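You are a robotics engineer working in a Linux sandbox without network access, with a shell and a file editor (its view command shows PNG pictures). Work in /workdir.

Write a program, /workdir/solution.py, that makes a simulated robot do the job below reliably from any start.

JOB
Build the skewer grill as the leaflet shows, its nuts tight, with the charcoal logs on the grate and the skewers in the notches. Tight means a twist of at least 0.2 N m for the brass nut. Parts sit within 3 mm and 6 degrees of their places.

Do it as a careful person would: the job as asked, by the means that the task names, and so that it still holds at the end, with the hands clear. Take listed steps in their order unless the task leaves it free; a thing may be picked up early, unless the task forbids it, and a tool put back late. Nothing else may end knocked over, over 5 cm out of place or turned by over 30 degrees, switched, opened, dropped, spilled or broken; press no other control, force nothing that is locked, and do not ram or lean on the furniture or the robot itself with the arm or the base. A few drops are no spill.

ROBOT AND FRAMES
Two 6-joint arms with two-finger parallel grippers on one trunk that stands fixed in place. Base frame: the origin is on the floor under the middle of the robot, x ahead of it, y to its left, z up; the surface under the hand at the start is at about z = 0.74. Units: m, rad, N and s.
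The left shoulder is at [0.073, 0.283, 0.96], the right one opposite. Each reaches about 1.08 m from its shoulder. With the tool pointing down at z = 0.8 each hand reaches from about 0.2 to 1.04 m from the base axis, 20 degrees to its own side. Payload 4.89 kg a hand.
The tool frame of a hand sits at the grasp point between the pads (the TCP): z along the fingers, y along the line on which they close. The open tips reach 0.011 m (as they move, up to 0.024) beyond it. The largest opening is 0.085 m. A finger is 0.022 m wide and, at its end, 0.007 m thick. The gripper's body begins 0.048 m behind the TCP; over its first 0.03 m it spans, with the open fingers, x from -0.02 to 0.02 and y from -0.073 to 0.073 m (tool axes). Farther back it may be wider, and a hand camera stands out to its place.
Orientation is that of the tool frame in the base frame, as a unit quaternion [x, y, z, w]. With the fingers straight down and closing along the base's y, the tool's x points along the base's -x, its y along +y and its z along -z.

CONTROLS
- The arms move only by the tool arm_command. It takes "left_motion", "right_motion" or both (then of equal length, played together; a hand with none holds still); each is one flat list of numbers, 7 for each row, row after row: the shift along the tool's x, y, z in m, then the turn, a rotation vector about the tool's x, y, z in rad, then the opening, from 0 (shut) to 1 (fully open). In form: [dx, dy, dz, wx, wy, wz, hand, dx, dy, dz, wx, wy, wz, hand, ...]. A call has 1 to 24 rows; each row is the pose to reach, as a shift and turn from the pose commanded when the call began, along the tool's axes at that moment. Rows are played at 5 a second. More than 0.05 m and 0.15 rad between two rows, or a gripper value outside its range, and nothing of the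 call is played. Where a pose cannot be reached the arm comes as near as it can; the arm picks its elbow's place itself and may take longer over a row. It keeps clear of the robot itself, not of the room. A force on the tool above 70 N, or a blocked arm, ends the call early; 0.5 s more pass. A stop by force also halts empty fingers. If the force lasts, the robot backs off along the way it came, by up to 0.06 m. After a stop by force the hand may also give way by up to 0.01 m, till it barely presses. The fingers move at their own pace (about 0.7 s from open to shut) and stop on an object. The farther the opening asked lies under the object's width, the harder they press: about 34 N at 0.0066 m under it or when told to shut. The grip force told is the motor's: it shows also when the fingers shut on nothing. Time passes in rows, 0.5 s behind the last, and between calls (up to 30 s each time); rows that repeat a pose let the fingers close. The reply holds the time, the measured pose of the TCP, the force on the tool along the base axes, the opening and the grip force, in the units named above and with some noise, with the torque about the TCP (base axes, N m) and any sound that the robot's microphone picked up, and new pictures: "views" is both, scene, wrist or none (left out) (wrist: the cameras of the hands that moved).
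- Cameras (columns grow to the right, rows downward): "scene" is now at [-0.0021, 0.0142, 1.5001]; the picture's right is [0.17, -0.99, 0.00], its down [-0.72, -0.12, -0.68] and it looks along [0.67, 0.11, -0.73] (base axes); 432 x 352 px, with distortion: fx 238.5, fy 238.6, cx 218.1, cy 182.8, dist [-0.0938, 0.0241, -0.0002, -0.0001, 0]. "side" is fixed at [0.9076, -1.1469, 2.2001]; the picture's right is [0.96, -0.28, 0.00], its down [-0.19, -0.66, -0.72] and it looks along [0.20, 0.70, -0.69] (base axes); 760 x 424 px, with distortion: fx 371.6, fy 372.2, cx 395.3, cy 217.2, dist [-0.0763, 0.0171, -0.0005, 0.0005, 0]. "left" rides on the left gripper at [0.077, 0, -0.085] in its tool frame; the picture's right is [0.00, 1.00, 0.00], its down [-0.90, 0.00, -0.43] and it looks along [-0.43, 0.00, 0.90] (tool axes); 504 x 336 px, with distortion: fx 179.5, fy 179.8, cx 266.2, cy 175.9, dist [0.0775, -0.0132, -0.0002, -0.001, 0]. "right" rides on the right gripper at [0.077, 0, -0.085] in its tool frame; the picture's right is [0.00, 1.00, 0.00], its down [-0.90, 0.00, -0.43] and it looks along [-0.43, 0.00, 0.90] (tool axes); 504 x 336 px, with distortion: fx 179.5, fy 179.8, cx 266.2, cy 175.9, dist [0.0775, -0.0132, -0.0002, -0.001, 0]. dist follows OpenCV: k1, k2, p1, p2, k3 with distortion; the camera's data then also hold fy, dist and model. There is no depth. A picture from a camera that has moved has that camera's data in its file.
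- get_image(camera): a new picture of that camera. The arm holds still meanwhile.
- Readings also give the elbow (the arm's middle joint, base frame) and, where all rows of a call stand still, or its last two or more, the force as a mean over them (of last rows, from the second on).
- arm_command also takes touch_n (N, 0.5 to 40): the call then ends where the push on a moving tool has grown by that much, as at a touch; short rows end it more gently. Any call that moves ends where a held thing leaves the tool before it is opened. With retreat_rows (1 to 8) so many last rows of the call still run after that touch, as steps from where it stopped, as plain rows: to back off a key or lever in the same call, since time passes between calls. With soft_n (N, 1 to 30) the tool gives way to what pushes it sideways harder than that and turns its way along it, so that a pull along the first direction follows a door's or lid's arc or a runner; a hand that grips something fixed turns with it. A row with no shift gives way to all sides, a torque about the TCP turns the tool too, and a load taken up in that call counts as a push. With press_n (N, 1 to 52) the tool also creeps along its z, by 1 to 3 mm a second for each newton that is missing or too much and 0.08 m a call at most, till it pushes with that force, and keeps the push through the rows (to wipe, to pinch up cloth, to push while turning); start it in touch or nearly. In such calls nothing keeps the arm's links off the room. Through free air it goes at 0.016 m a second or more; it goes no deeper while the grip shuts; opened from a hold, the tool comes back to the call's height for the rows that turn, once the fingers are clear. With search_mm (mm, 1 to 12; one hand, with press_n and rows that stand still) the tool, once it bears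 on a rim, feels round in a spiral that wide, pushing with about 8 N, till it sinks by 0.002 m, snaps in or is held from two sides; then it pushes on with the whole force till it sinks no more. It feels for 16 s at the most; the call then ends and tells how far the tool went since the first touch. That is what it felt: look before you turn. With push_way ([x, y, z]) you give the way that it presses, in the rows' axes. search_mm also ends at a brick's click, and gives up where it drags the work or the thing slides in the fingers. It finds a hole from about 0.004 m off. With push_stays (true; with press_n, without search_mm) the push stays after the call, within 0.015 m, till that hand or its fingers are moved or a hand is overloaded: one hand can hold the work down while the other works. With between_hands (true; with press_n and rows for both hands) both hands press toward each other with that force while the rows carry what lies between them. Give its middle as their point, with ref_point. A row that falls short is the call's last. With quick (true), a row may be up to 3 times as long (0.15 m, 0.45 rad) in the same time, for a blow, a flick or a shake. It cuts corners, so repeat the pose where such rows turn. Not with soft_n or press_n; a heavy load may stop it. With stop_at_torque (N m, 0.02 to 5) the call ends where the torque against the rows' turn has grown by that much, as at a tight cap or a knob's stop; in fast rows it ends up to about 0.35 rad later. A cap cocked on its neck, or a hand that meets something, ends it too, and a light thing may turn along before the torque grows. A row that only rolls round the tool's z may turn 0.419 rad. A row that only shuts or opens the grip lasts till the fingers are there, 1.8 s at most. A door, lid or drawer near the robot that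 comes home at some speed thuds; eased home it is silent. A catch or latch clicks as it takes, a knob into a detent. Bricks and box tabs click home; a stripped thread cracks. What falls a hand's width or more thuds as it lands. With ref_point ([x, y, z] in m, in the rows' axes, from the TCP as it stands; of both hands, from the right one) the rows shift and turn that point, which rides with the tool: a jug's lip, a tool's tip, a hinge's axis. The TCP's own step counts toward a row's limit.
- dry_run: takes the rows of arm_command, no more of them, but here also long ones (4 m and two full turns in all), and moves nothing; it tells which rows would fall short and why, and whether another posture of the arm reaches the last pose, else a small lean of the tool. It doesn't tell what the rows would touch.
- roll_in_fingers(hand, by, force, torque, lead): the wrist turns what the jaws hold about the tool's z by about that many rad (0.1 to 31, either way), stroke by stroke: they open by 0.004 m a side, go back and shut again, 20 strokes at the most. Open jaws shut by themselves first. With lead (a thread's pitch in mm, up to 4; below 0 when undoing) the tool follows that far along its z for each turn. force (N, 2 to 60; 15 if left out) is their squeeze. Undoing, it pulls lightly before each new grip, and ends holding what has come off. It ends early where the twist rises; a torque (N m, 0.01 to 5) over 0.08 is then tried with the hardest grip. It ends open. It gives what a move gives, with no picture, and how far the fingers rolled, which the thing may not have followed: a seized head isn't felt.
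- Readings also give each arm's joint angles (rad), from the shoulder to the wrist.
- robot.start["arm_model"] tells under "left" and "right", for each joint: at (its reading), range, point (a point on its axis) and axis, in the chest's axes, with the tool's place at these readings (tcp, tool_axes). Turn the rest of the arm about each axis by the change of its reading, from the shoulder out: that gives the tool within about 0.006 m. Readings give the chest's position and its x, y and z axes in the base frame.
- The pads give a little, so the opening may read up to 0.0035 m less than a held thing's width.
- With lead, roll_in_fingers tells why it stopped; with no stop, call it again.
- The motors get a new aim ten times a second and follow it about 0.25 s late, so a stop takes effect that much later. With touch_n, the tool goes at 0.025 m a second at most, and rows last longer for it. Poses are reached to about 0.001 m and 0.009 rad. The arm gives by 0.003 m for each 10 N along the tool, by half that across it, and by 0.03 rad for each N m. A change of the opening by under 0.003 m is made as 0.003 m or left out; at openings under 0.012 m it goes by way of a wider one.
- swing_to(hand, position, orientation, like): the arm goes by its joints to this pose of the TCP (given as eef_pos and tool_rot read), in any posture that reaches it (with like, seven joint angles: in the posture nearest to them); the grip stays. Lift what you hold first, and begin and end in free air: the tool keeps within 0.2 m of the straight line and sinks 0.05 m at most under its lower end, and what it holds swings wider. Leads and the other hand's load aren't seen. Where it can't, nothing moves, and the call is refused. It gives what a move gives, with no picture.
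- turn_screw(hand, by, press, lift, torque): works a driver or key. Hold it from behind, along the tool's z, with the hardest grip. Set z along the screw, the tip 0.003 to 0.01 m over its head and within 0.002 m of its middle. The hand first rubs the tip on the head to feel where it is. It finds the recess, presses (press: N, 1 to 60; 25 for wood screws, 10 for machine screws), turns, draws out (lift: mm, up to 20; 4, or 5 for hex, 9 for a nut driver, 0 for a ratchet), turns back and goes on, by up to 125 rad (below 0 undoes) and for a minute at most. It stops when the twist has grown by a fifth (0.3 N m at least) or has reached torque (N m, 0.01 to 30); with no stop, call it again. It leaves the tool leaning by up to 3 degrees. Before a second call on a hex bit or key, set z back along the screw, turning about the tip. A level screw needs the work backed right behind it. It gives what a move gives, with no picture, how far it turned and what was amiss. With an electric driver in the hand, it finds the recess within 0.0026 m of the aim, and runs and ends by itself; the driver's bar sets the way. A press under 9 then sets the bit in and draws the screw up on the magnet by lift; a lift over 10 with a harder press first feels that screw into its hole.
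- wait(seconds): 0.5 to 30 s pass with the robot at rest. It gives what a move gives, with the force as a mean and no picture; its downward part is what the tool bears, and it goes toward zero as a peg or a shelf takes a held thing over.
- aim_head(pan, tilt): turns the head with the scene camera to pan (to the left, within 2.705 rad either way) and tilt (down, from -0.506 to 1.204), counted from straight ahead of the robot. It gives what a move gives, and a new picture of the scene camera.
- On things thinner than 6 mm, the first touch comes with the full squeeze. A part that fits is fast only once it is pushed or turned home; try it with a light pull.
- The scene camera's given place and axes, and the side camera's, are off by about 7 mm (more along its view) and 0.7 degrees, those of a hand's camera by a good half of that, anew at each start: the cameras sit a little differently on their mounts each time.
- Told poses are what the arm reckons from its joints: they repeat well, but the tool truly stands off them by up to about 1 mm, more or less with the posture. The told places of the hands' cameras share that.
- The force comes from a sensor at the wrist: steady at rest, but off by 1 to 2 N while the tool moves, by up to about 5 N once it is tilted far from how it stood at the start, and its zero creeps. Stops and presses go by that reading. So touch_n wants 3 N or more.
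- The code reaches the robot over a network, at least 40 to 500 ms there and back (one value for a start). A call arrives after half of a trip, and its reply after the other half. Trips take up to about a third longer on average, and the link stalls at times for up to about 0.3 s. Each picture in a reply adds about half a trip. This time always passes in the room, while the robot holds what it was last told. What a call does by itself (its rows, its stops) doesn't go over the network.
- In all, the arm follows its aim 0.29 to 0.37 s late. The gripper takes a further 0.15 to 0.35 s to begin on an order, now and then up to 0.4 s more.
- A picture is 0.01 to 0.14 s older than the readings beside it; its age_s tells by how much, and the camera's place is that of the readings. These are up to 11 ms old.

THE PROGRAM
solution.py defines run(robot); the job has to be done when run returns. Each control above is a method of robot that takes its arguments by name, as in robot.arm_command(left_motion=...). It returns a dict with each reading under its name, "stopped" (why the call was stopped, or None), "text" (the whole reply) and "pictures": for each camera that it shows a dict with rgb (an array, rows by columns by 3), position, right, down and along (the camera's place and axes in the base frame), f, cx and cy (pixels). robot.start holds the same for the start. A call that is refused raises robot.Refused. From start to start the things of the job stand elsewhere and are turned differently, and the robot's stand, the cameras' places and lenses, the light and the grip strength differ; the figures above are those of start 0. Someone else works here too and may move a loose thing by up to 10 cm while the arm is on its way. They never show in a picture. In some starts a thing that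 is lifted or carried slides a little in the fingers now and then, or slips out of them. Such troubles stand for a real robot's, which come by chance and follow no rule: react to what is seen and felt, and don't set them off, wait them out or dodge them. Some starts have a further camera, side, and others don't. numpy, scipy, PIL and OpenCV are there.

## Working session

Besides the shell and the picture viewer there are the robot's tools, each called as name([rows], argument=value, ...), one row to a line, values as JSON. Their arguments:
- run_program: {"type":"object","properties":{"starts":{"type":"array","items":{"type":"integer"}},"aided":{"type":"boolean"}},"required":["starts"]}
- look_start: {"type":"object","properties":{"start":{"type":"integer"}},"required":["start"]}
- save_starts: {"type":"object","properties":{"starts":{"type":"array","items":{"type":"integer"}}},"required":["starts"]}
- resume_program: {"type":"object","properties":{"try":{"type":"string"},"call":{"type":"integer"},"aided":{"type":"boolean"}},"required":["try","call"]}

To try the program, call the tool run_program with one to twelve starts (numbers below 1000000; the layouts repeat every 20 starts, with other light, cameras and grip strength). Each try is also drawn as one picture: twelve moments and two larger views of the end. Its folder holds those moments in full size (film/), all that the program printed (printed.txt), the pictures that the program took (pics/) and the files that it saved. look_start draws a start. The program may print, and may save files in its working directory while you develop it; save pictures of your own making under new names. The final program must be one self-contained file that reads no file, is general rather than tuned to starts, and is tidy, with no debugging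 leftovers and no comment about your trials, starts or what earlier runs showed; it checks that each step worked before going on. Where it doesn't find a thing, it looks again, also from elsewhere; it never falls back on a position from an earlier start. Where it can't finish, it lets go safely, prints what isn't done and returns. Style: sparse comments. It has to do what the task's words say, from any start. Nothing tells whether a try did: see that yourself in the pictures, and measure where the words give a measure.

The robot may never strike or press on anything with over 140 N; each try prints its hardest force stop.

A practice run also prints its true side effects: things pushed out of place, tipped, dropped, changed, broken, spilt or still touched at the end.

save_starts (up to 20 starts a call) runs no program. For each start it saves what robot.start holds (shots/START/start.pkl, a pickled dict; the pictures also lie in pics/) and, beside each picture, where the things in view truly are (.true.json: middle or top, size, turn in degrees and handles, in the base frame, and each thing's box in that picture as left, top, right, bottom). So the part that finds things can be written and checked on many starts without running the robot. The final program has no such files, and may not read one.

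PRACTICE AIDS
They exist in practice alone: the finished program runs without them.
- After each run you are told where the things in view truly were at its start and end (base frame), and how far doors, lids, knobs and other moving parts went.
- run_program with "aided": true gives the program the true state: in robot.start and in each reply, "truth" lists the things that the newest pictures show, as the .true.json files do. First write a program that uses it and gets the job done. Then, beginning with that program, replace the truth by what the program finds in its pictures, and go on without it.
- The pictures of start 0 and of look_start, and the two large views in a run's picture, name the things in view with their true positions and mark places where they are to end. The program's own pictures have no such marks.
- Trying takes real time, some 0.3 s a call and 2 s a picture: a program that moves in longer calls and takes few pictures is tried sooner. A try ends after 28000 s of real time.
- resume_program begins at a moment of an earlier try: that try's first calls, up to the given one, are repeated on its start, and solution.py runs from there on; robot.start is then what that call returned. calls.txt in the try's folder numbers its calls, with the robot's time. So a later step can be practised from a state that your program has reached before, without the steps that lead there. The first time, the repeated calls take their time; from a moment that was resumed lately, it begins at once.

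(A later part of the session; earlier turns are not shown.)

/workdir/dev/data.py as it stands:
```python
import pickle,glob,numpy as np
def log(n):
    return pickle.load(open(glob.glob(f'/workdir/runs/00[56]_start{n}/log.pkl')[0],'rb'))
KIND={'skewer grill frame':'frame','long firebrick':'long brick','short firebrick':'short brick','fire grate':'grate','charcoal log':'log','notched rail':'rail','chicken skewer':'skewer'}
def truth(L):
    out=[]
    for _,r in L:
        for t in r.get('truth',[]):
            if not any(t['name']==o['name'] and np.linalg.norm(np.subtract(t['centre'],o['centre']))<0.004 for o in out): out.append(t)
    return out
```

```bash
cd /workdir
cut -c1-220 runs/009_start0/notes.txt | grep -v "stays" | head -150
```

```text
10     confirmed [('leaflet', 'ight', 1031, 13, 876, 0.91)]
10     confirmed [('frame', 'ight', 811, 78, 805, 0.82)]
10     confirmed [('board', 'ight', 728, -334, 744, 0.66)]
10     confirmed [('grate', 'ight', 689, -155, 749, 0.9), ('grate', 'ight', 803, -331, 757, 0.39), ('grate', 'ight', 643, -314, 757, 0.38)]
10     confirmed [('rail', 'ight', 516, 91, 751, 0.82), ('rail', 'ight', 565, 84, 751, 0.9), ('rail', 'ight', 748, -233, 759, 0.34), ('rail', 'ight', 628, -273, 759, 0.42)]
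10     confirmed [('short brick', 'ight', 543, 581, 770, 0.97), ('short brick', 'ight', 786, 584, 770, 0.96), ('short brick', 'ight', 777, 585, 770, 0.38), ('short brick', 'ight', 557, 582, 770, 0.26)]
10     confirmed [('long brick', 'ight', 602, 462, 770, 0.95), ('long brick', 'ight', 542, 346, 770, 0.89), ('long brick', 'ight', 664, 363, 770, 0.96), ('long brick', 'ight', 828, 353, 770, 0.99)]
10     confirmed [('log', 'ight', 754, 471, 754, 0.96), ('log', 'ight', 696, 473, 754, 0.97), ('log', 'ight', 934, 337, 754, 0.97)]
10     confirmed [('skewer', 'ight', 724, -397, 759, 0.74), ('skewer', 'ight', 726, -346, 759, 0.72), ('skewer', 'ight', 732, -244, 759, 0.69), ('skewer', 'ight', 729, -296, 759, 0.71), ('skewer', 'ight', 706, -315, 759,
10     confirmed [('nut', 'ight', 595, 321, 747, 0.8), ('nut', 'ight', 660, -70, 747, 0.83), ('nut', 'ight', 670, 52, 747, 0.94), ('nut', 'ight', 674, 236, 747, 0.85)]
15 camera left [3.9 0.2 0.0 5.1 -2.4 3.7] frame [810.8 78.3]
23 camera right [1.1 4.9 10.9 -8.1 4.1 1.2] frame [810.7 78.6]
23 choose grate [688.6 -154.9] (0, 0) 0.666 left lean 0 gcost 0 open 85.2 roll 0
25   part [-0.4 -0.4 0.0 -0.0 -0.0 -0.6] 0.861
26   part [0.2 -0.1 0.0 0.0 0.0 -0.3] 0.82
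28   part [-0.1 -0.0 0.0 -0.0 -0.0 -0.2] 0.812
29   shut 58 [-0.3 1.4 3.9] [0.1 0.8 -0.7 0.0 -0.0 1.3]
30   held [0.3 -0.3 0.3 0.0 1.8 -0.6] 0.757 F [-0.7 -0.4 -4.7] open 58
31   held [0.0 0.0 0.4 0.0 -0.8 0.6] 0.759 F [-0.5 -0.6 -4.5] open 58
31   frame [0.1 -0.2 0.1 0.0 -0.0 -0.3] 0.87
32   held [-0.1 -0.0 0.1 -0.0 -1.3 0.5] 0.778 F [-0.4 -0.2 -4.2] open 58
32   frame [-0.4 -0.0 -0.1 -0.0 -0.0 0.1] 0.883
36   off [-0.6 0.4 11.7 -4.2 1.1 -4.1] (0, 0, 0)
37   held [-0.1 0.0 -0.1 0.0 -2.2 -0.2] 0.777 F [0.4 -0.7 -2.4] open 58
37   in row 5 (left hand): TOUCH [-0.1 -0.2 0.9 -1.4 -1.0 -4.3] [0.4 -0.7 -2.4]
39   frame [0.2 -0.0 0.1 -0.0 -0.0 -0.1] 0.824
39   sits grate (0, 0) [-0.2 -0.2 0.8 -1.2 -4.9 -4.2] 0.807
42   sits grate (0, 0) [0.1 -0.5 2.3 -5.1 -5.5 -6.0] 0.958
42     confirmed [('nut', 'ight', 673, 237, 747, 0.54), ('nut', 'side', 679, 236, 753, 0.56), ('nut', 'down', 671, 238, 747, 0.44)]
42 choose log [931.5 336.3] (-70.5, 0) 0.789 left lean 0 gcost 0 open 62 roll 0
43   part [-0.1 -2.3 -0.0 0.0 0.0 -57.1] 1
44   part [-0.3 -0.1 0.0 0.0 0.0 1.9] 0.976
46   part [-0.1 0.1 0.0 0.0 0.0 0.3] 1
47   shut 32 [-0.4 -0.5 0.8] [0.2 0.4 -0.4 5.0 3.8 -3.6]
48   held [0.1 -0.2 0.2 0.0 0.4 -2.6] 1 F [-0.4 -0.1 -1.1] open 32
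49   held [-0.1 -0.0 0.1 0.0 0.1 1.0] 0.889 F [0.1 -0.3 -0.3] open 32
49   frame [-0.2 -0.2 -0.1 0.0 0.0 -0.6] 0.846
50   held [0.3 -0.1 0.2 0.0 0.4 -3.0] 0.956 F [-0.4 -0.1 0.0] open 32
50   frame [0.0 -0.1 0.1 -0.0 -0.0 -0.2] 0.814
54   off [0.7 -0.3 5.1 7.1 3.3 -2.7] (0, 0, 0)
55   held [-0.0 0.0 0.1 -0.0 -0.1 1.8] 0.822 F [0.5 -0.2 0.4] open 32
55   in row 4 (left hand): TOUCH [-0.6 0.7 0.5 -2.8 1.7 -0.9] [0.5 -0.2 0.4]
57   frame [0.3 -0.0 -0.0 -0.0 -0.0 -0.7] 0.84
57   sits log (-70.5, 0) [-0.1 0.7 0.4 -2.1 1.5 -1.8] 0.868
57 choose log [753.5 471.4] (70.5, 0) 0.802 left lean 0 gcost 0 open 44 roll 0
58   part [-0.1 0.2 0.0 0.0 0.0 3.2] 1
59   part [-0.3 -0.3 0.0 0.0 0.0 -2.7] 1
61   part [-0.5 -0.2 0.0 0.0 0.0 -2.8] 0.952
62   shut 32.4 [-0.2 -0.2 1.4] [0.6 0.5 -0.4 3.4 -5.3 0.2]
63   held [-0.0 -0.2 0.2 0.0 0.3 -4.9] 1 F [0.2 -0.1 -1.0] open 32.4
64   held [-0.2 -0.1 0.0 0.0 0.1 -0.7] 0.848 F [0.3 0.0 0.0] open 32.4
64   frame [-0.4 0.0 -0.1 0.0 0.0 0.4] 0.797
65   held [0.2 0.0 0.1 0.0 0.1 -2.6] 0.87 F [-0.2 -0.2 0.2] open 32.4
65   frame [0.3 0.1 0.5 0.0 -0.0 -0.2] 0.849
66   off [0.0 0.0 5.5 0.0 0.8 -0.2] (0, 0, 0)
67   held [0.4 -0.1 0.1 0.0 -0.1 -0.9] 0.717 F [0.4 -0.1 0.9] open 32.4
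67   in row 4 (left hand): TOUCH [0.4 0.1 0.2 0.0 0.7 -1.1] [0.4 -0.1 0.9]
69   frame [0.0 -0.1 -0.4 -0.0 -0.0 -0.7] 0.788
69   sits log (70.5, 0) [0.6 0.3 0.1 0.8 0.2 4.7] 0.952
69 choose log [694.7 474.0] (0, 0) 0.223 left lean 0 gcost 0 open 62 roll 0
70   part [-1.8 -1.4 0.0 -0.0 0.0 -34.2] 0.988
71   part [0.1 0.1 0.0 0.0 0.0 2.0] 0.964
73   part [-0.4 -0.0 0.0 0.0 0.0 6.0] 0.976
74   shut 32.4 [-0.1 -0.2 1.0] [0.3 -0.0 -0.2 0.0 -2.8 -2.4]
75   held [0.3 -0.2 0.2 0.0 0.4 0.6] 1 F [-0.2 -0.2 -0.9] open 32.4
76   held [-0.1 -0.0 0.0 0.0 -0.0 0.8] 0.867 F [-0.2 0.4 -0.5] open 32.4
76   frame [-0.3 0.1 0.0 -0.0 0.0 -2.8] 0.801
77   held [0.3 -0.1 0.1 0.0 0.2 -0.9] 0.778 F [0.2 -0.2 -0.1] open 32.4
77   frame [-0.1 -0.1 0.1 0.0 -0.0 4.2] 0.756
80   off [-0.1 0.1 5.1 -1.4 -3.6 2.2] (0, 0, 0)
81   held [-0.6 0.1 0.2 0.0 0.6 -1.9] 0.756 F [-0.4 0.1 1.2] open 32
81   in row 4 (left hand): TOUCH [-1.0 0.3 0.8 0.0 -4.4 -8.2] [-0.4 0.1 1.2]
83   frame [0.5 0.3 -0.1 -0.0 -0.0 -2.4] 0.84
83   sits log (0, 0) [-0.5 0.3 1.1 0.6 -4.0 -3.9] 0.947
86   sits log (-70.5, 0) [-0.0 0.6 0.1 -1.7 1.6 0.3] 0.804
86   sits log (70.5, 0) [0.1 0.1 -0.5 1.2 -0.3 3.7] 0.775
86   sits log (0, 0) [-0.3 0.3 0.7 1.3 -3.8 -3.2] 0.831
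86     confirmed [('nut', 'ight', 673, 237, 747, 0.58), ('nut', 'side', 681, 230, 753, 0.42), ('nut', 'down', 670, 238, 747, 0.47)]
86 choose long brick [540.2 347.8] (63.4, 58.0) 0.187 left lean 0 gcost 0 open 48 roll 0
88   part [-1.1 -2.1 0.0 -0.0 -0.0 -6.9] 1
89   part [0.1 -0.2 -0.0 0.0 0.0 -5.3] 0.975
91   part [-0.0 -0.1 -0.0 0.0 0.0 -0.7] 0.96
92   shut 18 [0.2 0.2 -0.2] [0.3 0.1 0.7 -6.9 2.0 1.8]
93   held [-0.1 -0.1 -0.1 0.1 -0.3 -0.6] 0.988 F [0.2 -0.1 -2.3] open 18
94   held [0.3 -0.2 -0.0 0.1 -0.4 0.5] 0.976 F [0.1 -0.3 -1.5] open 18
94   frame [0.3 -0.3 0.0 0.0 0.0 -1.3] 0.839
95   held [-0.1 -0.1 -0.0 0.1 -0.2 2.2] 1 F [-0.2 -0.3 -0.9] open 18
95   frame [-0.3 0.1 -0.1 0.0 0.0 0.5] 0.876
97   off [0.2 0.0 63.0 -1.2 -3.1 -0.8] (0, 0, 0)
98   held [-0.7 -0.0 -0.0 0.0 -0.1 2.5] 0.44 F [0.0 0.2 0.0] open 18
98   in row 16 (left hand): TOUCH [-0.9 -0.2 -0.1 3.0 -1.9 4.6] [0.0 0.2 0.0]
100   frame [-0.0 -0.3 0.1 -0.0 -0.0 1.0] 0.82
100   sits long brick (63.4, 58.0) [-0.8 0.9 -0.2 3.0 -2.9 0.9] 0.973
100 choose long brick [663.9 364.9] (-63.4, 58.0) 0.226 left lean 0 gcost 0 open 48 roll 0
101   part [-0.9 -1.5 0.0 0.0 0.0 19.1] 1
102   part [-0.6 0.2 -0.0 -0.0 -0.0 -2.7] 1
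104   part [-0.1 -0.1 -0.0 0.0 0.0 -1.8] 0.967
105   shut 18 [-0.2 -0.2 0.6] [0.1 -0.3 0.6 -3.3 5.0 -3.5]
106   held [0.2 -0.1 -0.1 0.0 -0.2 0.1] 1 F [0.0 0.1 -2.3] open 18
107   held [0.2 -0.0 -0.1 0.0 -0.5 -2.1] 0.951 F [-0.2 0.5 -1.6] open 18
107   frame [0.1 0.1 -0.3 0.0 0.0 0.8] 0.781
108   held [-0.0 0.0 -0.1 0.0 -0.7 -0.3] 0.927 F [0.0 -0.5 -1.4] open 18
108   frame [-0.0 0.2 0.1 0.0 0.0 -0.5] 0.818
112   off [0.4 -0.2 62.7 2.9 -2.0 2.1] (0, 0, 0)
113   held [5.2 -0.0 -1.5 0.1 97.8 0.7] 0.816 F [0.1 0.3 0.6] open 18
113   in row 16 (left hand): TOUCH [4.8 -0.1 3.0 -0.0 95.7 2.8] [0.1 0.3 0.6]
115   frame [-0.2 -0.1 0.3 0.0 0.0 -1.2] 0.791
115   sits long brick (-63.4, 58.0) [1.6 -0.1 2.8 0.2 95.2 8.5] 0.99
115 UNPLACED ('long brick', (-63.4, 58.0, 29.0, 0))
115 choose long brick [752.9 16.7] (-63.4, -58.0) 1.59 left lean 0 gcost 0.429 open 48 roll 0
117   part [-6.8 0.4 -0.0 0.0 -0.0 -4.6] 0.976
118   part [1.0 0.1 -0.0 0.0 -0.0 1.8] 0.96
120   part [-1.1 -0.0 0.0 0.0 -0.0 5.6] 0.724
121   shut 18 [0.2 -0.8 0.3] [-0.7 -0.7 0.3 -5.3 1.0 2.5]
122   held [4.9 0.3 -3.1 -0.3 -95.6 -1.2] 1 F [-0.2 -0.2 -1.9] open 18
123   held [0.0 0.2 0.0 -0.0 -0.7 -0.8] 1 F [0.0 0.1 -0.9] open 18
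123   frame [0.2 0.1 -0.3 -0.0 -0.0 -0.6] 0.827
124   held [0.2 0.0 -0.0 0.0 -0.5 -0.1] 0.981 F [0.1 0.1 -1.2] open 18
124   frame [0.2 0.2 0.2 0.0 -0.0 2.7] 0.819
128   off [-0.8 -0.4 64.0 -3.4 6.9 -6.9] (0, 0, 0)
129   held [0.2 -0.0 -0.2 0.0 0.3 1.1] 1 F [0.0 -0.3 0.5] open 18
129   in row 16 (left hand): TOUCH [1.1 1.0 -0.0 2.7 -1.4 3.9] [0.0 -0.3 0.5]
131   frame [-0.0 0.2 0.1 0.0 0.0 -0.8] 0.84
131   sits long brick (-63.4, -58.0) [0.9 1.1 -0.3 2.7 -1.4 2.3] 1
131 choose long brick [826.4 354.2] (-63.4, 58.0) 0.257 left lean 0 gcost 0 open 48 roll 0
133   part [0.3 -1.5 0.0 -0.0 -0.0 -35.3] 0.963
134   part [-0.2 -0.2 -0.0 -0.0 -0.0 -4.1] 1
136   part [0.3 0.1 -0.0 0.0 -0.0 1.0] 0.951
137   shut 18 [0.1 -0.1 0.4] [-0.6 -0.1 -0.6 -3.3 3.0 6.1]
138   held [-0.2 0.0 -0.1 0.0 -0.2 1.7] 0.943 F [-0.1 -0.4 -1.7] open 18
139   held [0.3 -0.2 0.0 0.0 -0.1 1.2] 1 F [0.4 0.2 -1.1] open 18
139   frame [-0.1 -0.6 -0.3 0.0 -0.0 1.0] 0.734
140   held [-0.1 -0.2 0.0 0.0 -0.2 3.4] 0.915 F [-0.3 -0.4 -1.0] open 18
140   frame [-0.2 -0.1 0.2 -0.0 0.0 1.9] 0.765
144   off [-0.6 -0.4 63.2 1.5 1.1 2.1] (0, 0, 0)
145   held [5.6 -0.0 2.3 0.1 78.3 0.6] 0.62 F [0.3 -0.1 -0.1] open 18
145   in row 16 (left hand): TOUCH [5.7 0.4 2.4 0.1 77.9 2.7] [0.3 -0.1 -0.1]
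147   frame [0.4 -0.3 0.2 0.0 0.0 -4.1] 0.803
147   sits long brick (-63.4, 58.0) [2.0 0.3 2.3 0.2 77.7 7.6] 1
147 UNPLACED ('long brick', (-63.4, 58.0, 29.0, 0))
147 choose long brick [753.0 17.7] (-63.4, 58.0) 0.405 left lean 0 gcost 0 open 48 roll 0
148   part [-0.4 0.4 -0.0 -0.0 -0.0 -3.3] 1
149   part [1.4 0.1 -0.0 -0.0 -0.0 2.0] 1
151   part [0.0 -0.3 -0.0 -0.0 -0.0 7.2] 0.814
152   shut 18 [-0.2 -0.1 0.3] [-0.2 -0.1 0.4 2.4 -1.5 3.7]
153 TEXT row 8 (left hand): the held thing left the tool; the commanded pose is now the measured one
153 TROUBLE the long brick has slipped out of the fingers [752.7 23.2 859.3]
157   sits log (-70.5, 0) [-0.4 0.2 -0.3 -1.7 1.4 -4.1] 0.907
157   sits log (70.5, 0) [0.6 -0.3 -0.2 0.7 -1.7 2.8] 0.791
157   sits log (0, 0) [-0.4 0.1 0.6 1.4 -4.2 -1.6] 0.861
```

View /workdir/runs/009_start3/film.png

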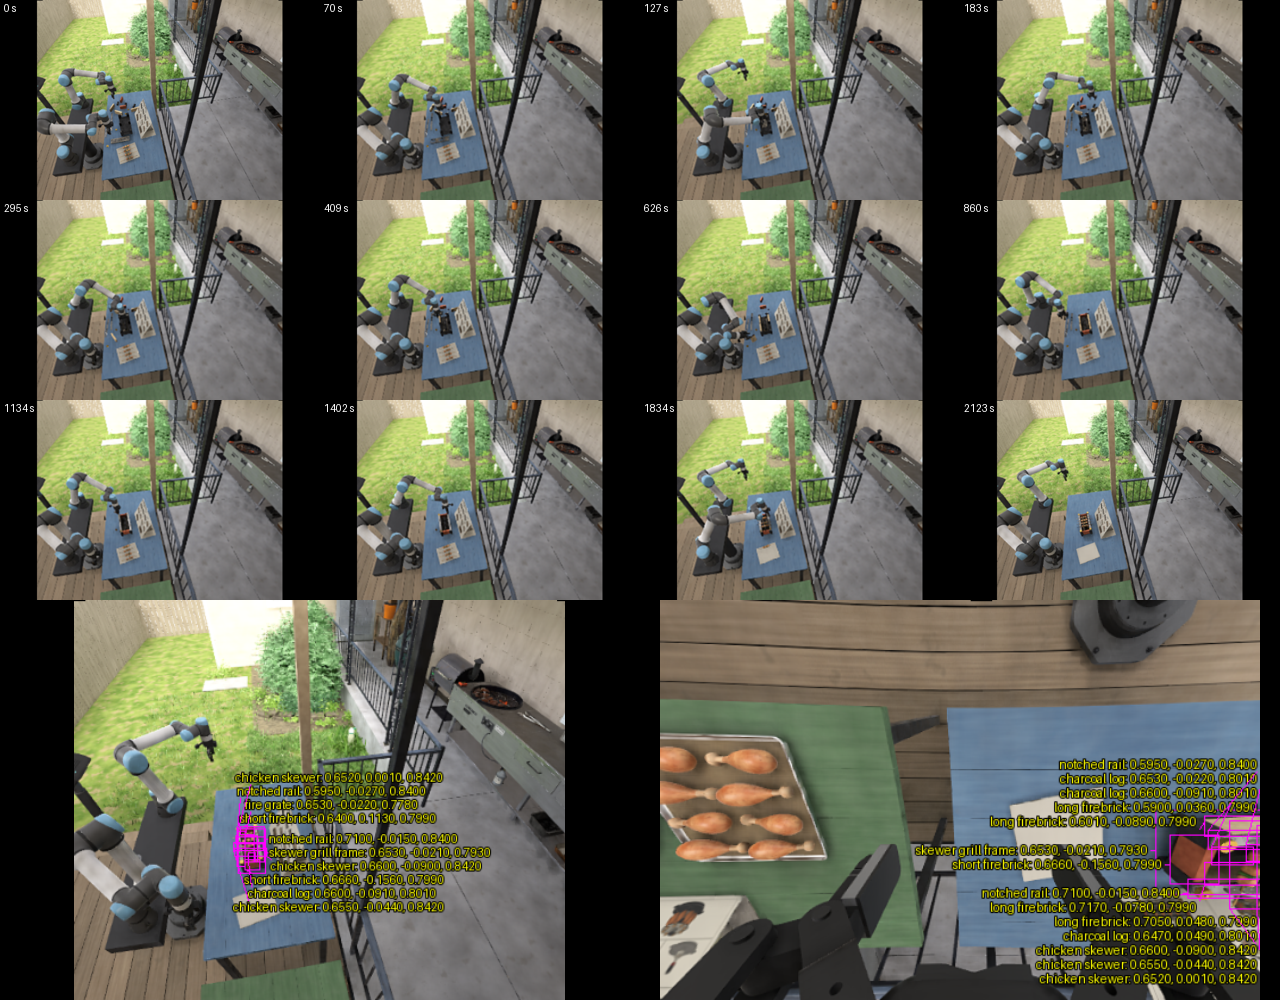

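```bash
cd /workdir && cut -c1-170 runs/009_start0/notes.txt | grep -v "stays" | sed -n '151,400p' | grep -v "  part \|  frame \|confirmed" | head -90
```

```text
157   sits long brick (63.4, 58.0) [-0.2 0.3 -0.5 2.6 -2.5 -2.5] 1
157   sits long brick (-63.4, -58.0) [0.7 0.6 -0.8 3.0 -2.1 3.0] 1
160   sits log (-70.5, 0) [0.1 0.5 0.1 -1.0 1.2 3.9] 0.792
160   sits log (70.5, 0) [0.1 0.0 -0.2 0.5 -2.0 3.8] 0.784
160   sits log (0, 0) [-0.1 0.2 0.6 1.6 -4.1 -4.3] 0.835
160   sits long brick (63.4, 58.0) [-0.5 0.4 0.1 1.9 -1.6 -0.9] 1
160   sits long brick (-63.4, -58.0) [1.0 0.9 -0.4 2.9 -2.8 3.5] 0.994
171   sits log (-70.5, 0) [-0.0 0.8 -0.3 -0.4 1.3 -4.2] 0.656
171   sits log (70.5, 0) [-0.0 0.2 0.0 0.9 -1.8 3.3] 0.787
171   sits log (0, 0) [-0.1 0.7 0.1 2.7 -4.4 -7.3] 0.723
171   sits long brick (63.4, 58.0) [-0.8 0.5 -0.3 1.3 0.6 -0.5] 0.991
171   sits long brick (-63.4, -58.0) [0.9 0.8 -0.4 2.6 -2.0 6.9] 0.984
171 choose long brick [601.6 462.0] (-63.4, 58.0) 0.202 left lean 0 gcost 0 open 48 roll 0
176   shut 18 [-0.7 -0.2 0.6] [-0.4 -0.2 -0.4 -1.4 -1.4 6.1]
177   held [0.0 0.0 -0.1 0.0 -0.0 1.5] 0.92 F [-0.2 -0.3 -1.9] open 18
178   held [0.1 -0.1 0.1 0.0 -0.0 -1.5] 0.932 F [-0.7 0.1 -1.2] open 18
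179   held [0.3 -0.1 -0.0 0.0 -0.6 0.6] 0.943 F [-0.4 -0.6 -1.1] open 18
180   off [-0.1 0.1 63.2 2.9 3.6 -1.5] (0, 0, 0)
181   held [-0.4 -0.0 0.0 0.0 0.5 0.9] 0.955 F [-1.0 0.2 1.5] open 18
181   in row 4 (left hand): TOUCH [-0.7 -0.2 59.9 1.5 -0.2 -0.5] [-1.0 0.2 1.5]
182   held [0.1 -0.0 0.1 0.0 0.6 -0.3] 0.955 F [-0.5 -0.5 -1.9] open 18
183   off [0.0 -0.2 63.6 1.5 0.4 -0.0] (0, 0, 0)
184   held [0.3 -0.0 0.0 0.0 -0.4 -0.7] 0.955 F [-0.7 -0.1 1.0] open 18
184   in row 4 (left hand): TOUCH [0.4 -0.3 59.7 1.5 0.0 -0.8] [-0.7 -0.1 1.0]
185   held [-0.4 0.0 0.0 0.0 0.5 0.5] 0.977 F [-0.3 -0.5 -1.8] open 18
186   off [1.3 -0.1 63.2 1.5 0.5 -1.2] (1.2, 0, 0)
187   held [0.3 0.0 0.0 0.0 -0.6 -0.9] 0.943 F [-1.1 -0.2 1.6] open 18
187   in row 3 (left hand): TOUCH [1.4 -0.1 59.7 1.6 -0.1 -2.1] [-1.1 -0.2 1.6]
188   held [-0.0 -0.0 0.0 0.0 0.2 0.8] 0.909 F [-0.7 -0.4 -1.5] open 18
192   off [-1.0 -0.8 63.1 1.6 0.1 -1.5] (-1.2, 0, 0)
193   held [-0.0 0.0 0.0 0.0 0.3 -1.3] 0.92 F [-0.7 -0.3 1.4] open 18
193   in row 4 (left hand): TOUCH [-0.8 -0.6 59.7 1.6 0.4 -2.8] [-0.7 -0.3 1.4]
194   held [-0.0 0.0 0.0 -0.0 -0.0 -1.8] 0.965 F [-0.4 -0.2 -1.5] open 18
195   off [0.1 1.4 62.4 1.6 0.4 4.0] (0, 1.2, 0)
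196   held [0.3 0.0 0.0 -0.0 -0.7 -1.2] 0.862 F [-0.5 -0.5 0.8] open 18
196   in row 3 (left hand): TOUCH [0.4 1.2 59.9 1.6 -0.3 2.7] [-0.5 -0.5 0.8]
197   held [0.0 0.0 0.0 0.0 -0.5 0.4] 0.954 F [-0.5 -0.3 -1.6] open 18
200   off [-0.3 -1.0 63.8 0.2 0.5 1.5] (0, -1.2, 0)
201   held [-0.3 -0.0 0.0 0.0 0.5 0.5] 0.939 F [-0.8 -0.1 1.5] open 18
201   in row 3 (left hand): TOUCH [-0.5 -1.4 60.1 0.2 1.1 2.0] [-0.8 -0.1 1.5]
202   held [-0.2 0.0 0.0 -0.0 0.7 -0.5] 1 F [-0.5 -0.6 -1.7] open 18
204   off [0.1 -0.1 62.7 0.2 1.7 8.9] (0, 0, 0.008)
205   held [0.2 -0.0 -0.0 0.0 -0.5 0.9] 1 F [0.3 0.0 0.9] open 18
205   in row 4 (left hand): TOUCH [0.6 -0.8 59.9 0.2 1.3 9.9] [0.3 0.0 0.9]
206   held [0.0 -0.0 -0.0 0.0 -0.2 0.4] 0.951 F [0.0 -0.4 -1.7] open 18
207   off [0.3 0.2 62.5 0.2 1.1 -6.7] (0, 0, -0.008)
208   held [0.1 0.0 -0.0 0.0 -0.6 0.3] 0.909 F [-0.2 -0.1 0.6] open 18
208   in row 3 (left hand): TOUCH [0.3 0.1 60.0 0.2 0.6 -6.4] [-0.2 -0.1 0.6]
208 TROUBLE the long brick does not go into its place [752.7 14.8 888.4]
210   laid [-0.0 -0.0 0.0 1.2 -0.5 -1.4]
218   sits log (-70.5, 0) [-0.6 0.4 0.1 -0.1 1.0 -1.8] 0.826
218   sits log (70.5, 0) [-0.1 0.2 0.6 0.6 -3.3 9.1] 0.821
218   sits log (0, 0) [-0.9 0.3 1.2 2.7 -5.3 -2.0] 0.866
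218   sits long brick (63.4, 58.0) [-0.7 0.5 0.1 1.0 -0.3 -0.9] 1
218   sits long brick (-63.4, -58.0) [0.5 0.8 -0.2 2.9 -3.6 6.5] 1
221   sits log (-70.5, 0) [-0.2 0.5 -0.2 0.4 1.1 4.4] 0.817
221   sits log (70.5, 0) [0.1 0.1 0.1 0.5 -4.0 4.0] 0.775
221   sits log (0, 0) [-0.2 0.1 0.8 2.8 -5.0 -3.6] 0.818
221   sits long brick (63.4, 58.0) [-0.4 0.5 0.1 0.4 0.3 -1.2] 0.992
221   sits long brick (-63.4, -58.0) [0.6 0.7 -0.5 2.7 -2.7 4.8] 1
232   sits log (-70.5, 0) [0.0 0.5 -0.5 0.6 0.7 -10.0] 0.706
232   sits log (70.5, 0) [0.0 0.2 0.2 1.3 -3.7 7.6] 0.778
232   sits log (0, 0) [0.3 0.4 0.3 3.4 -5.4 -2.7] 0.739
232   sits long brick (63.4, 58.0) [-0.7 0.2 -0.2 -0.3 0.6 0.2] 0.991
232   sits long brick (-63.4, -58.0) [1.1 0.6 -0.2 2.0 -1.8 2.2] 1
232 choose long brick [569.6 -160.1] (63.4, -58.0) 0.501 left lean 0 gcost 0 open 48 roll 0
237   shut 18 [-0.5 -0.6 0.5] [0.1 0.5 0.0 2.5 3.7 -1.5]
238   held [-0.1 -0.0 -0.1 0.0 -0.6 0.0] 0.951 F [-0.6 -0.3 -2.1] open 18
239   held [0.7 0.2 0.0 -0.1 -0.1 0.1] 0.963 F [-0.1 -0.1 -1.1] open 18
240   held [-0.2 -0.2 -0.1 0.0 -0.4 -2.5] 1 F [0.0 0.0 -0.9] open 18
242   off [-0.4 0.5 63.0 1.4 1.2 -0.2] (0, 0, 0)
243   held [1.1 0.0 -4.1 0.0 -35.3 -0.7] 0.507 F [0.3 -0.6 1.0] open 18
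243   in row 16 (left hand): TOUCH [2.0 -0.4 -2.1 -4.4 -36.9 -9.3] [0.3 -0.6 1.0]
245   sits long brick (63.4, -58.0) [-0.5 -0.5 -1.5 -4.2 -36.1 -9.4] 1
245 choose long brick [546.3 -569.7] (-63.4, 58.0) 0.548 right lean 0 gcost 0 open 48 roll 0
250 TROUBLE the long brick is not where it was [545.5 -571.6 799.3]
258   sits log (-70.5, 0) [0.2 0.5 -0.4 1.3 0.9 -1.4] 0.809
258   sits log (70.5, 0) [0.2 0.2 -0.3 1.2 -4.1 7.5] 0.818
258   sits log (0, 0) [0.0 0.3 0.1 3.6 -5.4 -4.3] 0.86
258   sits long brick (63.4, 58.0) [-0.5 0.4 -0.1 -0.9 1.5 0.5] 1
258   sits long brick (-63.4, -58.0) [1.0 0.8 -0.6 1.9 -1.8 3.2] 1
258   sits long brick (63.4, -58.0) [2.0 -0.8 -1.2 -3.8 -31.3 2.6] 1
269   sits log (-70.5, 0) [0.4 0.6 -0.3 1.5 0.8 3.4] 0.706
269   sits log (70.5, 0) [0.1 0.3 -0.1 1.7 -2.8 10.4] 0.828
269   sits log (0, 0) [-0.2 0.5 0.0 4.1 -5.6 -8.3] 0.696
269   sits long brick (63.4, 58.0) [-0.8 0.3 -0.7 -1.0 1.7 -4.0] 0.988
269   sits long brick (-63.4, -58.0) [1.1 0.6 -0.6 1.8 -0.9 3.9] 0.996
269   sits long brick (63.4, -58.0) [1.2 -0.9 -1.4 -2.7 -23.8 6.5] 0.956
269 choose long brick [540.7 -570.2] (-63.4, 58.0) 0.623 right lean 0 gcost 0 open 48 roll 0
271 TROUBLE the long brick is not where it was [541.0 -570.1 899.5]
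```

```bash
cd /workdir && cut -c1-200 runs/009_start3/notes.txt | grep "choose\|TROUBLE\|UNPLACED\|  in \|screw\|shift\|TEXT\|NUT" | head -120
```

```text
23 choose grate [581.7 -224.4] (0, 0) 0.271 right lean 0 gcost 0 open 85.2 roll 0
34   in row 5 (right hand): TOUCH [0.1 -0.2 0.9 -0.1 -1.6 2.5] [-1.1 -0.5 -2.9]
39 choose log [662.9 363.7] (0, 0) 0.474 left lean 0 gcost 0 open 62 roll 0
50   in row 4 (left hand): TOUCH [-0.5 -0.3 0.6 1.3 5.3 9.0] [-0.3 0.9 1.1]
52 choose log [784.9 315.7] (-70.5, 0) 0.204 left lean 0 gcost 0 open 62 roll 0
54 TROUBLE the log is not where it was [785.2 315.1 806.5]
58 choose log [545.1 411.0] (-70.5, 0) 1.85 left lean 0 gcost 0.343 open 62 roll 0
69   in row 4 (left hand): TOUCH [0.7 -0.2 0.6 2.9 -1.8 1.7] [0.3 0.2 1.0]
71 shift long brick upright [909.6 281.3 740.0] to [510.0 -190.0 740.0] 0.582 left lean 0
85 choose log [860.7 347.3] (70.5, 0) 0.203 left lean 0 gcost 0 open 62 roll 0
99   in row 3 (left hand): TOUCH [-0.6 -0.2 3.2 0.1 0.4 2.3] [0.3 0.1 2.0]
101 UNPLACED ('log', (70.5, 0, 47.0, 0))
101 choose log [646.4 48.4] (70.5, 0) 0.111 left lean 0 gcost 0 open 62 roll 0
111   in row 3 (left hand): TOUCH [-0.6 -0.4 7.0 -0.5 306.9 -0.2] [-0.1 1.4 0.3]
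115   in row 3 (left hand): TOUCH [-2.0 0.1 5.9 1.3 24.5 -6.9] [-0.3 0.2 2.0]
119   in row 3 (left hand): TOUCH [-1.0 -0.2 5.0 -1.8 -6.9 1.2] [-0.7 0.0 1.8]
124   in row 3 (left hand): TOUCH [-1.4 -0.4 1.5 0.3 12.4 0.9] [-0.1 -0.1 2.8]
129 choose long brick [510.2 -188.9] (-63.4, 58.0) 0.15 left lean 0 gcost 0 open 48 roll 0
140   in row 16 (left hand): TOUCH [8.9 -0.2 -0.6 -0.2 42.3 1.8] [-0.3 0.4 1.7]
142 UNPLACED ('long brick', (-63.4, 58.0, 29.0, 0))
142 choose long brick [601.0 -81.4] (63.4, 58.0) 0.29 left lean 0 gcost 0 open 48 roll 0
153   in row 16 (left hand): TOUCH [-5.9 0.1 0.9 5.7 -58.7 5.4] [0.0 0.2 -0.3]
155 choose long brick [562.4 207.9] (-63.4, 58.0) 0.143 left lean 0 gcost 0 open 48 roll 0
165   in row 16 (left hand): TOUCH [3.1 0.2 3.7 -2.8 131.0 1.8] [-0.6 -0.5 1.6]
167 UNPLACED ('long brick', (-63.4, 58.0, 29.0, 0))
167 choose long brick [601.3 -87.8] (63.4, -58.0) 0.221 left lean 0 gcost 0 open 48 roll 0
179   in None [2.1 -0.5 -1.9 -0.1 -35.4 -5.3] [-0.4 0.6 2.9]
181 choose long brick [468.3 319.4] (-63.4, 58.0) 0.21 left lean 0 gcost 0 open 48 roll 0
189 TEXT heard: thud / row 7 (left hand): the held thing left the tool; the commanded pose is now the measured one
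189 TROUBLE the long brick has slipped out of the fingers [487.8 260.1 935.5]
192 choose long brick [796.5 227.7] (-63.4, 58.0) 0.726 left lean 0 gcost 0.429 open 38 roll 0
203   in None [8.7 0.7 2.0 4.5 -117.9 -0.3] [-0.6 0.8 5.0]
205 UNPLACED ('long brick', (-63.4, 58.0, 29.0, 0))
205 choose long brick [603.0 -97.9] (-63.4, 58.0) 0.16 left lean 0 gcost 0 open 48 roll 0
216   in row 16 (left hand): TOUCH [0.7 0.2 0.4 -1.9 -0.8 -0.1] [-0.2 -0.3 1.5]
218 shift long brick on its side [502.5 310.4 740.0] to [514.5 -227.8 798.0] 0.688 left lean 45
232 shift long brick on end [510.5 -220.1 740.0] to [540.0 142.0 770.0] 0.609 left lean 45
234 TROUBLE the long brick is not where it was [488.7 -232.3 916.1]
237 shift long brick on end [510.6 -220.4 740.0] to [540.0 142.0 770.0] 0.609 left lean 45
244 TEXT heard: thud / row 11 (left hand): the held thing left the tool; the commanded pose is now the measured one
244 TROUBLE the long brick has slipped out of the fingers [503.2 -110.6 984.6]
247 UNPLACED ('long brick', (63.4, -58.0, 29.0, 0))
247 choose long brick [708.8 50.4] (63.4, -58.0) 0.184 left lean 0 gcost 0 open 48 roll 0
260   in None [0.1 0.4 -1.6 3.7 -3.9 1.6] [-1.0 -2.2 2.3]
262 choose long brick [424.0 -225.7] (-63.4, -58.0) 0.275 left lean 0 gcost 0 open 48 roll 0
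272   in row 16 (left hand): TOUCH [4.5 -0.2 2.0 0.4 117.5 -8.2] [-0.6 0.3 2.5]
274 UNPLACED ('long brick', (-63.4, -58.0, 29.0, 0))
274 choose long brick [716.4 -77.6] (-63.4, -58.0) 0.325 left lean 0 gcost 0 open 48 roll 0
288   in None [1.5 -0.4 -1.6 -3.4 0.3 -8.1] [-0.1 -1.6 1.9]
293 UNPLACED ('log', (70.5, 0, 47.0, 0))
293 choose log [646.5 46.7] (70.5, 0) 1.31 left lean 0 gcost 0 open 62 roll 0
304   in row 4 (left hand): TOUCH [-0.0 -1.0 1.4 0.1 -0.2 -2.6] [0.5 0.6 2.8]
309 choose short brick [627.0 304.7] (135.2, 0) 0.0734 left lean 0 gcost 0 open 48 roll 0
320   in row 16 (left hand): TOUCH [1.7 0.1 -1.2 -3.7 -1.7 1.1] [-0.7 0.1 2.6]
322 choose short brick [604.6 463.2] (-135.2, 0) 0.273 left lean 0 gcost 0 open 48 roll 0
335   in None [0.5 -0.7 -0.8 -5.9 -0.5 1.9] [0.0 0.2 4.9]
340 choose rail [407.1 -2.1] (0, 58.0) 0.109 left lean 0 gcost 0 open 34 roll 0
353   in row 7 (left hand): TOUCH [-0.1 0.1 0.4 -1.3 0.7 1.3] [-0.1 -0.3 -1.0]
355 choose rail [462.6 89.2] (0, -58.0) 0.123 left lean 0 gcost 0 open 34 roll 0
366   in row 7 (left hand): TOUCH [0.4 -0.0 0.9 -4.3 0.3 3.7] [-0.3 -0.2 0.2]
368 TROUBLE the frame is not where it was [705.6 31.0 910.3]
371 choose nut [700.1 260.4] (-135.2, 58.0) 0.0273 left lean 0 gcost 0 open 55 roll 0
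382   in row 5 (left hand): TOUCH [0.2 -1.3 6.0 -2.9 2.7 0.0] [-0.1 0.0 3.8]
383   screw None [1.4 -0.9 2.2 -13.6 -0.4 -0.0] [0.0 0.1 2.5] 37.2
384   screw None [0.9 -0.4 -0.9 -10.2 10.4 -0.0] [0.5 -0.2 3.3] 37.2
385   screw the twist at the wrist rose to the torque asked for [-0.6 0.8 -2.1 15.9 -0.9 -0.0] [-0.3 0.0 2.6] 36.5
387 choose nut [429.2 -281.9] (135.2, 58.0) 0.0295 left lean 0 gcost 0 open 55 roll 0
398   in row 4 (left hand): TOUCH [0.1 -0.2 10.6 -0.3 -0.3 0.0] [-0.6 1.6 1.6]
404   in row 4 (left hand): TOUCH [0.2 -0.1 8.0 0.4 -4.8 0.0] [1.0 4.2 3.4]
405   screw None [0.3 -0.8 6.0 -9.5 -3.4 -0.0] [0.3 -0.3 2.5] 37.2
406   screw None [-0.1 -1.1 3.4 -9.8 18.4 0.0] [0.7 -0.5 2.1] 37.2
407   screw the twist at the wrist rose to the torque asked for [1.0 1.3 3.1 18.4 -11.8 -0.0] [-0.2 -0.1 2.0] 36.5
409 choose nut [661.8 187.0] (135.2, -58.0) 0.121 left lean 0 gcost 0 open 55 roll 0
420   in row 5 (left hand): TOUCH [-0.1 -0.6 6.6 -1.8 4.9 0.0] [0.2 0.1 3.0]
421   screw None [-1.0 -0.6 3.2 -2.5 10.0 0.0] [0.0 -0.2 1.9] 37.2
422   screw None [-0.7 -0.0 -0.1 5.5 16.4 0.0] [-1.0 0.4 1.6] 37.2
423   screw the twist at the wrist rose to the torque asked for [-0.5 -0.7 -2.4 -13.0 2.4 -0.0] [-0.9 -0.9 1.7] 36.5
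425 choose nut [531.3 -63.4] (-135.2, -58.0) 2.27 right lean 0 gcost 0 open 55 roll 0
436   in row 3 (right hand): TOUCH [0.0 0.1 11.7 0.5 2.5 0.0] [-2.2 1.2 1.0]
441   in row 4 (right hand): TOUCH [-0.2 0.4 5.4 0.5 2.5 -0.0] [-1.4 0.9 -0.5]
442   screw None [0.9 -2.5 2.7 -4.5 -0.5 -0.0] [-1.9 1.1 1.3] 37.2
443   screw None [1.3 -2.3 0.1 11.5 11.0 0.0] [-2.3 1.2 0.3] 36.1
444   screw the twist at the wrist rose to the torque asked for [-0.9 -1.6 -2.2 15.9 0.1 0.0] [-2.1 1.2 1.0] 36.5
449 choose skewer [672.4 -432.3] (-69, 0) 0.716 right lean 0 gcost 0 open 34 roll 0
460   in None [-1.5 -0.9 4.2 0.0 27.3 5.7] [-2.4 0.5 2.1]
463   in None [-2.3 -1.2 5.9 -0.0 88.8 5.6] [-3.5 0.2 1.9]
467   in None [0.9 0.5 -0.1 0.0 1.9 1.3] [-2.3 0.3 2.6]
469 choose skewer [660.4 -382.5] (-23, 0) 0.728 right lean 0 gcost 0 open 34 roll 0
479   in None [-0.3 0.3 -0.7 -0.0 5.1 -3.1] [-2.5 1.3 2.2]
481 choose skewer [683.4 -481.7] (23, 0) 0.748 right lean 0 gcost 0 open 34 roll 0
494   in None [-0.9 1.1 -0.3 0.0 0.2 6.2] [-2.7 1.0 1.7]
496 choose skewer [648.8 -332.5] (69, 0) 0.788 right lean 0 gcost 0 open 34 roll 0
503 TROUBLE the frame is not where it was [728.7 56.0 892.7]
510 UNPLACED ('skewer', (-69, 0, 91.0, 1.5707963267948966))
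510 UNPLACED ('skewer', (23, 0, 91.0, 1.5707963267948966))
513 choose skewer [657.7 -90.9] (-69, 0) 1.89 left lean -15 gcost 1 open 34 roll 0
522 TROUBLE the frame is not where it was [582.2 -97.1 892.3]
533 choose skewer [649.2 2.8] (-69, 0) 1.63 left lean -15 gcost 1 open 34 roll 0
541 TROUBLE the frame is not where it was [581.4 -96.9 892.3]
552 choose skewer [570.1 285.8] (69, 0) 0.0825 left lean 0 gcost 0 open 34 roll 0
565   in None [-0.2 0.2 -1.0 -0.0 0.8 -0.6] [1.1 -0.7 1.4]
567 choose skewer [569.2 196.4] (23, 0) 0.254 left lean 0 gcost 0 open 24 roll 0
577   in None [-0.7 -0.4 -0.6 -0.0 2.4 0.6] [0.5 -0.8 1.4]
579 choose skewer [480.1 -10.7] (-69, 0) 0.4 left lean 0 gcost 0 open 34 roll 0
591   in None [1.0 -0.8 -0.4 -0.0 -1.3 -7.7] [0.7 -1.0 1.9]
```

```bash
cd /workdir && cat dev/lib.py dev/replay.py; ls runs/009_start1 runs/009_start1/pics | head -20; ls runs/009_start1/pics | wc -l
```

```text
import sys,glob,time
sys.path.insert(0,'/workdir/dev')
exec(''.join(open(f).read() for f in sorted(glob.glob('/workdir/src/[0-9]*.py'))))
from data import *
def tool_of(rep,side):
    T=pose(rep[side+'_eef_pos']); T[:3,:3]=Rotation.from_quat(rep[side+'_tool_rot']).as_matrix(); return T
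def views_of(L,tags,cams):
    out=[]
    for tag,rep in L:
        if tag in tags:
            for s in ('left','right'):
                if s in rep.get('pictures',{}):
                    v=View(cams[s],rep['pictures'][s],tool_of(rep,s),rep[s+'_opening']); v.side=s; v.tag=tag; out.append(v)
    return out
def true_things(L):
    out=[]
    for t in truth(L):
        k=KIND[t['name']]; c=t['centre']; y=np.radians(t['yaw'])
        if k in('log','skewer'): y+=np.pi/2
        out.append(Thing(k,pose((c[0],c[1],TABLE+(0.019 if k=='skewer' else 0)),y)))
    return out
def draw(v,things,k=3,crop=None,mask=False,gamma=0.7,meas=False):
    im=((v.rgb[:,:,::-1]/255.)**gamma*255).astype(np.uint8)
    if mask: im[v.free==0]//=2
    im=cv2.resize(im,None,fx=k,fy=k,interpolation=cv2.INTER_CUBIC)
    g=v.gradient()
    for t in things:
        e=Edges(t,v,g,things)
        if not len(e.points): continue
        uv=v.project(apply(t.T,e.points))
        for p,r in zip(uv,e.rim):
            x,y=((p+0.5)*k-0.5).round().astype(int)
            if 0<=y<im.shape[0] and 0<=x<im.shape[1]: im[y:y+1+(k>3),x:x+1+(k>3)]=(0,0,255) if r else (0,255,0)
    if crop is not None: im=im[int(crop[1]*k):int(crop[3]*k),int(crop[0]*k):int(crop[2]*k)]
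    return im
def tile(ims,cols,out='a.png'):
    H=max(i.shape[0] for i in ims);W=max(i.shape[1] for i in ims)
    ims=[cv2.copyMakeBorder(i,0,H-i.shape[0]+2,0,W-i.shape[1]+2,0) for i in ims]
    while len(ims)%cols: ims.append(np.zeros_like(ims[0]))
    cv2.imwrite('/workdir/view/'+out,np.vstack([np.hstack(ims[i:i+cols]) for i in range(0,len(ims),cols)]))
np.set_printoptions(precision=2,suppress=True,linewidth=170)
def unpack(s):
    c=Camera(); c.error=s[2]; return View(c,s[1],s[3],s[4]),Thing(*s[5]),[Thing(*t) for t in s[6]]
import replay as RP, pickle, os
def cams_of(run,ncal=23):
    f=f'/workdir/dev/cache_{run}.pkl'
    if not os.path.exists(f):
        G,job=RP.replay(run,ncal,'/workdir/solution.py')
        pickle.dump(({a.side:(a.camera.mount,a.camera.error,a.camera.blue) for a in job.arms},[(t.kind,t.T) for t in job.scene()]),open(f,'wb'))
    d,sc=pickle.load(open(f,'rb')); cams={}
    for s,(m,e,b) in d.items(): cams[s]=Camera(m); cams[s].error=e; cams[s].blue=b
    return cams,[Thing(*t) for t in sc]
def view_at(run,n,cams,_c={}):
    if run not in _c: _c[run]=RP.load(run)[1]
    r=RP.filled(_c[run][n-1][2]); s=[s for s in('left','right') if s in r['pictures']][0]
    v=View(cams[s],r['pictures'][s],tool_of(r,s),r[s+'_opening']); v.reply=r; return v
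LOG=[]
def note(*a): LOG.append(a)
COL={'frame':(60,60,60),'leaflet':(200,200,200),'board':(230,230,230),'grate':(120,120,120),'log':(0,0,0),'long brick':(120,180,210),'short brick':(60,60,200),'rail':(160,160,160),'nut':(0,200,255),'skewer':(50,120,220)}
def plan(job,k=600,label=''):
    im=np.full((int(0.95*k),int(1.5*k),3),255,np.uint8); px=lambda p:np.stack([(0.8-p[...,1])*k,(1.25-p[...,0])*k],-1).astype(np.int32)
    cv2.fillPoly(im,[px(job.table)],(240,210,180))
    for t in job.scene():
        if t.kind=='skewer':
            for s in t.shape.solids: cv2.fillConvexPoly(im,cv2.convexHull(px(apply(t.T,s))),COL[t.kind])
        else: cv2.fillPoly(im,[px(t.footprint())],COL[t.kind])
    for a in job.arms: cv2.circle(im,tuple(px(a.base[:2]).tolist()),int(0.945*k),(0,150,0))
    cv2.putText(im,label,(5,20),0,0.7,(0,0,0),2)
    return im
"""replay(run, stop) -> module globals and the Job as it stood when call `stop` (1-based) had just returned + processed up to the next call."""
import pickle,glob,json,cv2,sys,os,numpy as np
class Done(BaseException): pass
def load(run):
    start,calls=pickle.load(open(f'/workdir/runs/{run}/log.pkl','rb'))
    files={c:sorted(glob.glob(f'/workdir/runs/{run}/pics/*_{c}.png')) for c in('left','right')}
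    for r in [start]+[c[2] for c in calls]:
        if isinstance(r,dict):
            for c,p in (r.get('pictures') or {}).items(): p['file']=files[c].pop(0) if files[c] else None
    return start,calls
def filled(r):
    r=dict(r); r['pictures']={c:dict(p,rgb=cv2.imread(p['file'])[:,:,::-1].copy()) for c,p in (r.get('pictures') or {}).items()}
    return r
class Fake:
    class Refused(Exception): pass
    def __init__(s,run,stop):
        start,s.calls=load(run); s.start=filled(start); s.i=0; s.stop=stop
    def __getattr__(s,name):
        def call(**kw):
            if s.i>=min(s.stop,len(s.calls)): raise Done
            n,k,r=s.calls[s.i]; s.i+=1
            assert n==name,(s.i,n,name)
            if isinstance(r,str): raise s.Refused(r)
            return filled(r)
        return call
def replay(run,stop=10**6,src=None,hook=None):
    G={'REPLAY':1,'__name__':'sol'}; exec(open(src or f'/workdir/runs/{run}/solution.py').read(),G)
    jobs=[]; init=G['Job'].__init__
    def i2(s,*a): jobs.append(s); init(s,*a)
    G['Job'].__init__=i2
    if hook: hook(G)
    d=os.getcwd(); os.chdir('/tmp')
    try: G['run'](Fake(run,stop))
    except Done: pass
    os.chdir(d)
    return G,jobs[0]
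runs/009_start1:
calls.txt
film
film.png
log.pkl
notes.txt
pics
printed.txt
solution.py

runs/009_start1/pics:
000_left.json
000_left.png
000_right.json
000_right.png
000_scene.json
000_scene.png
000_side.json
000_side.png
002_left.json
1082
```

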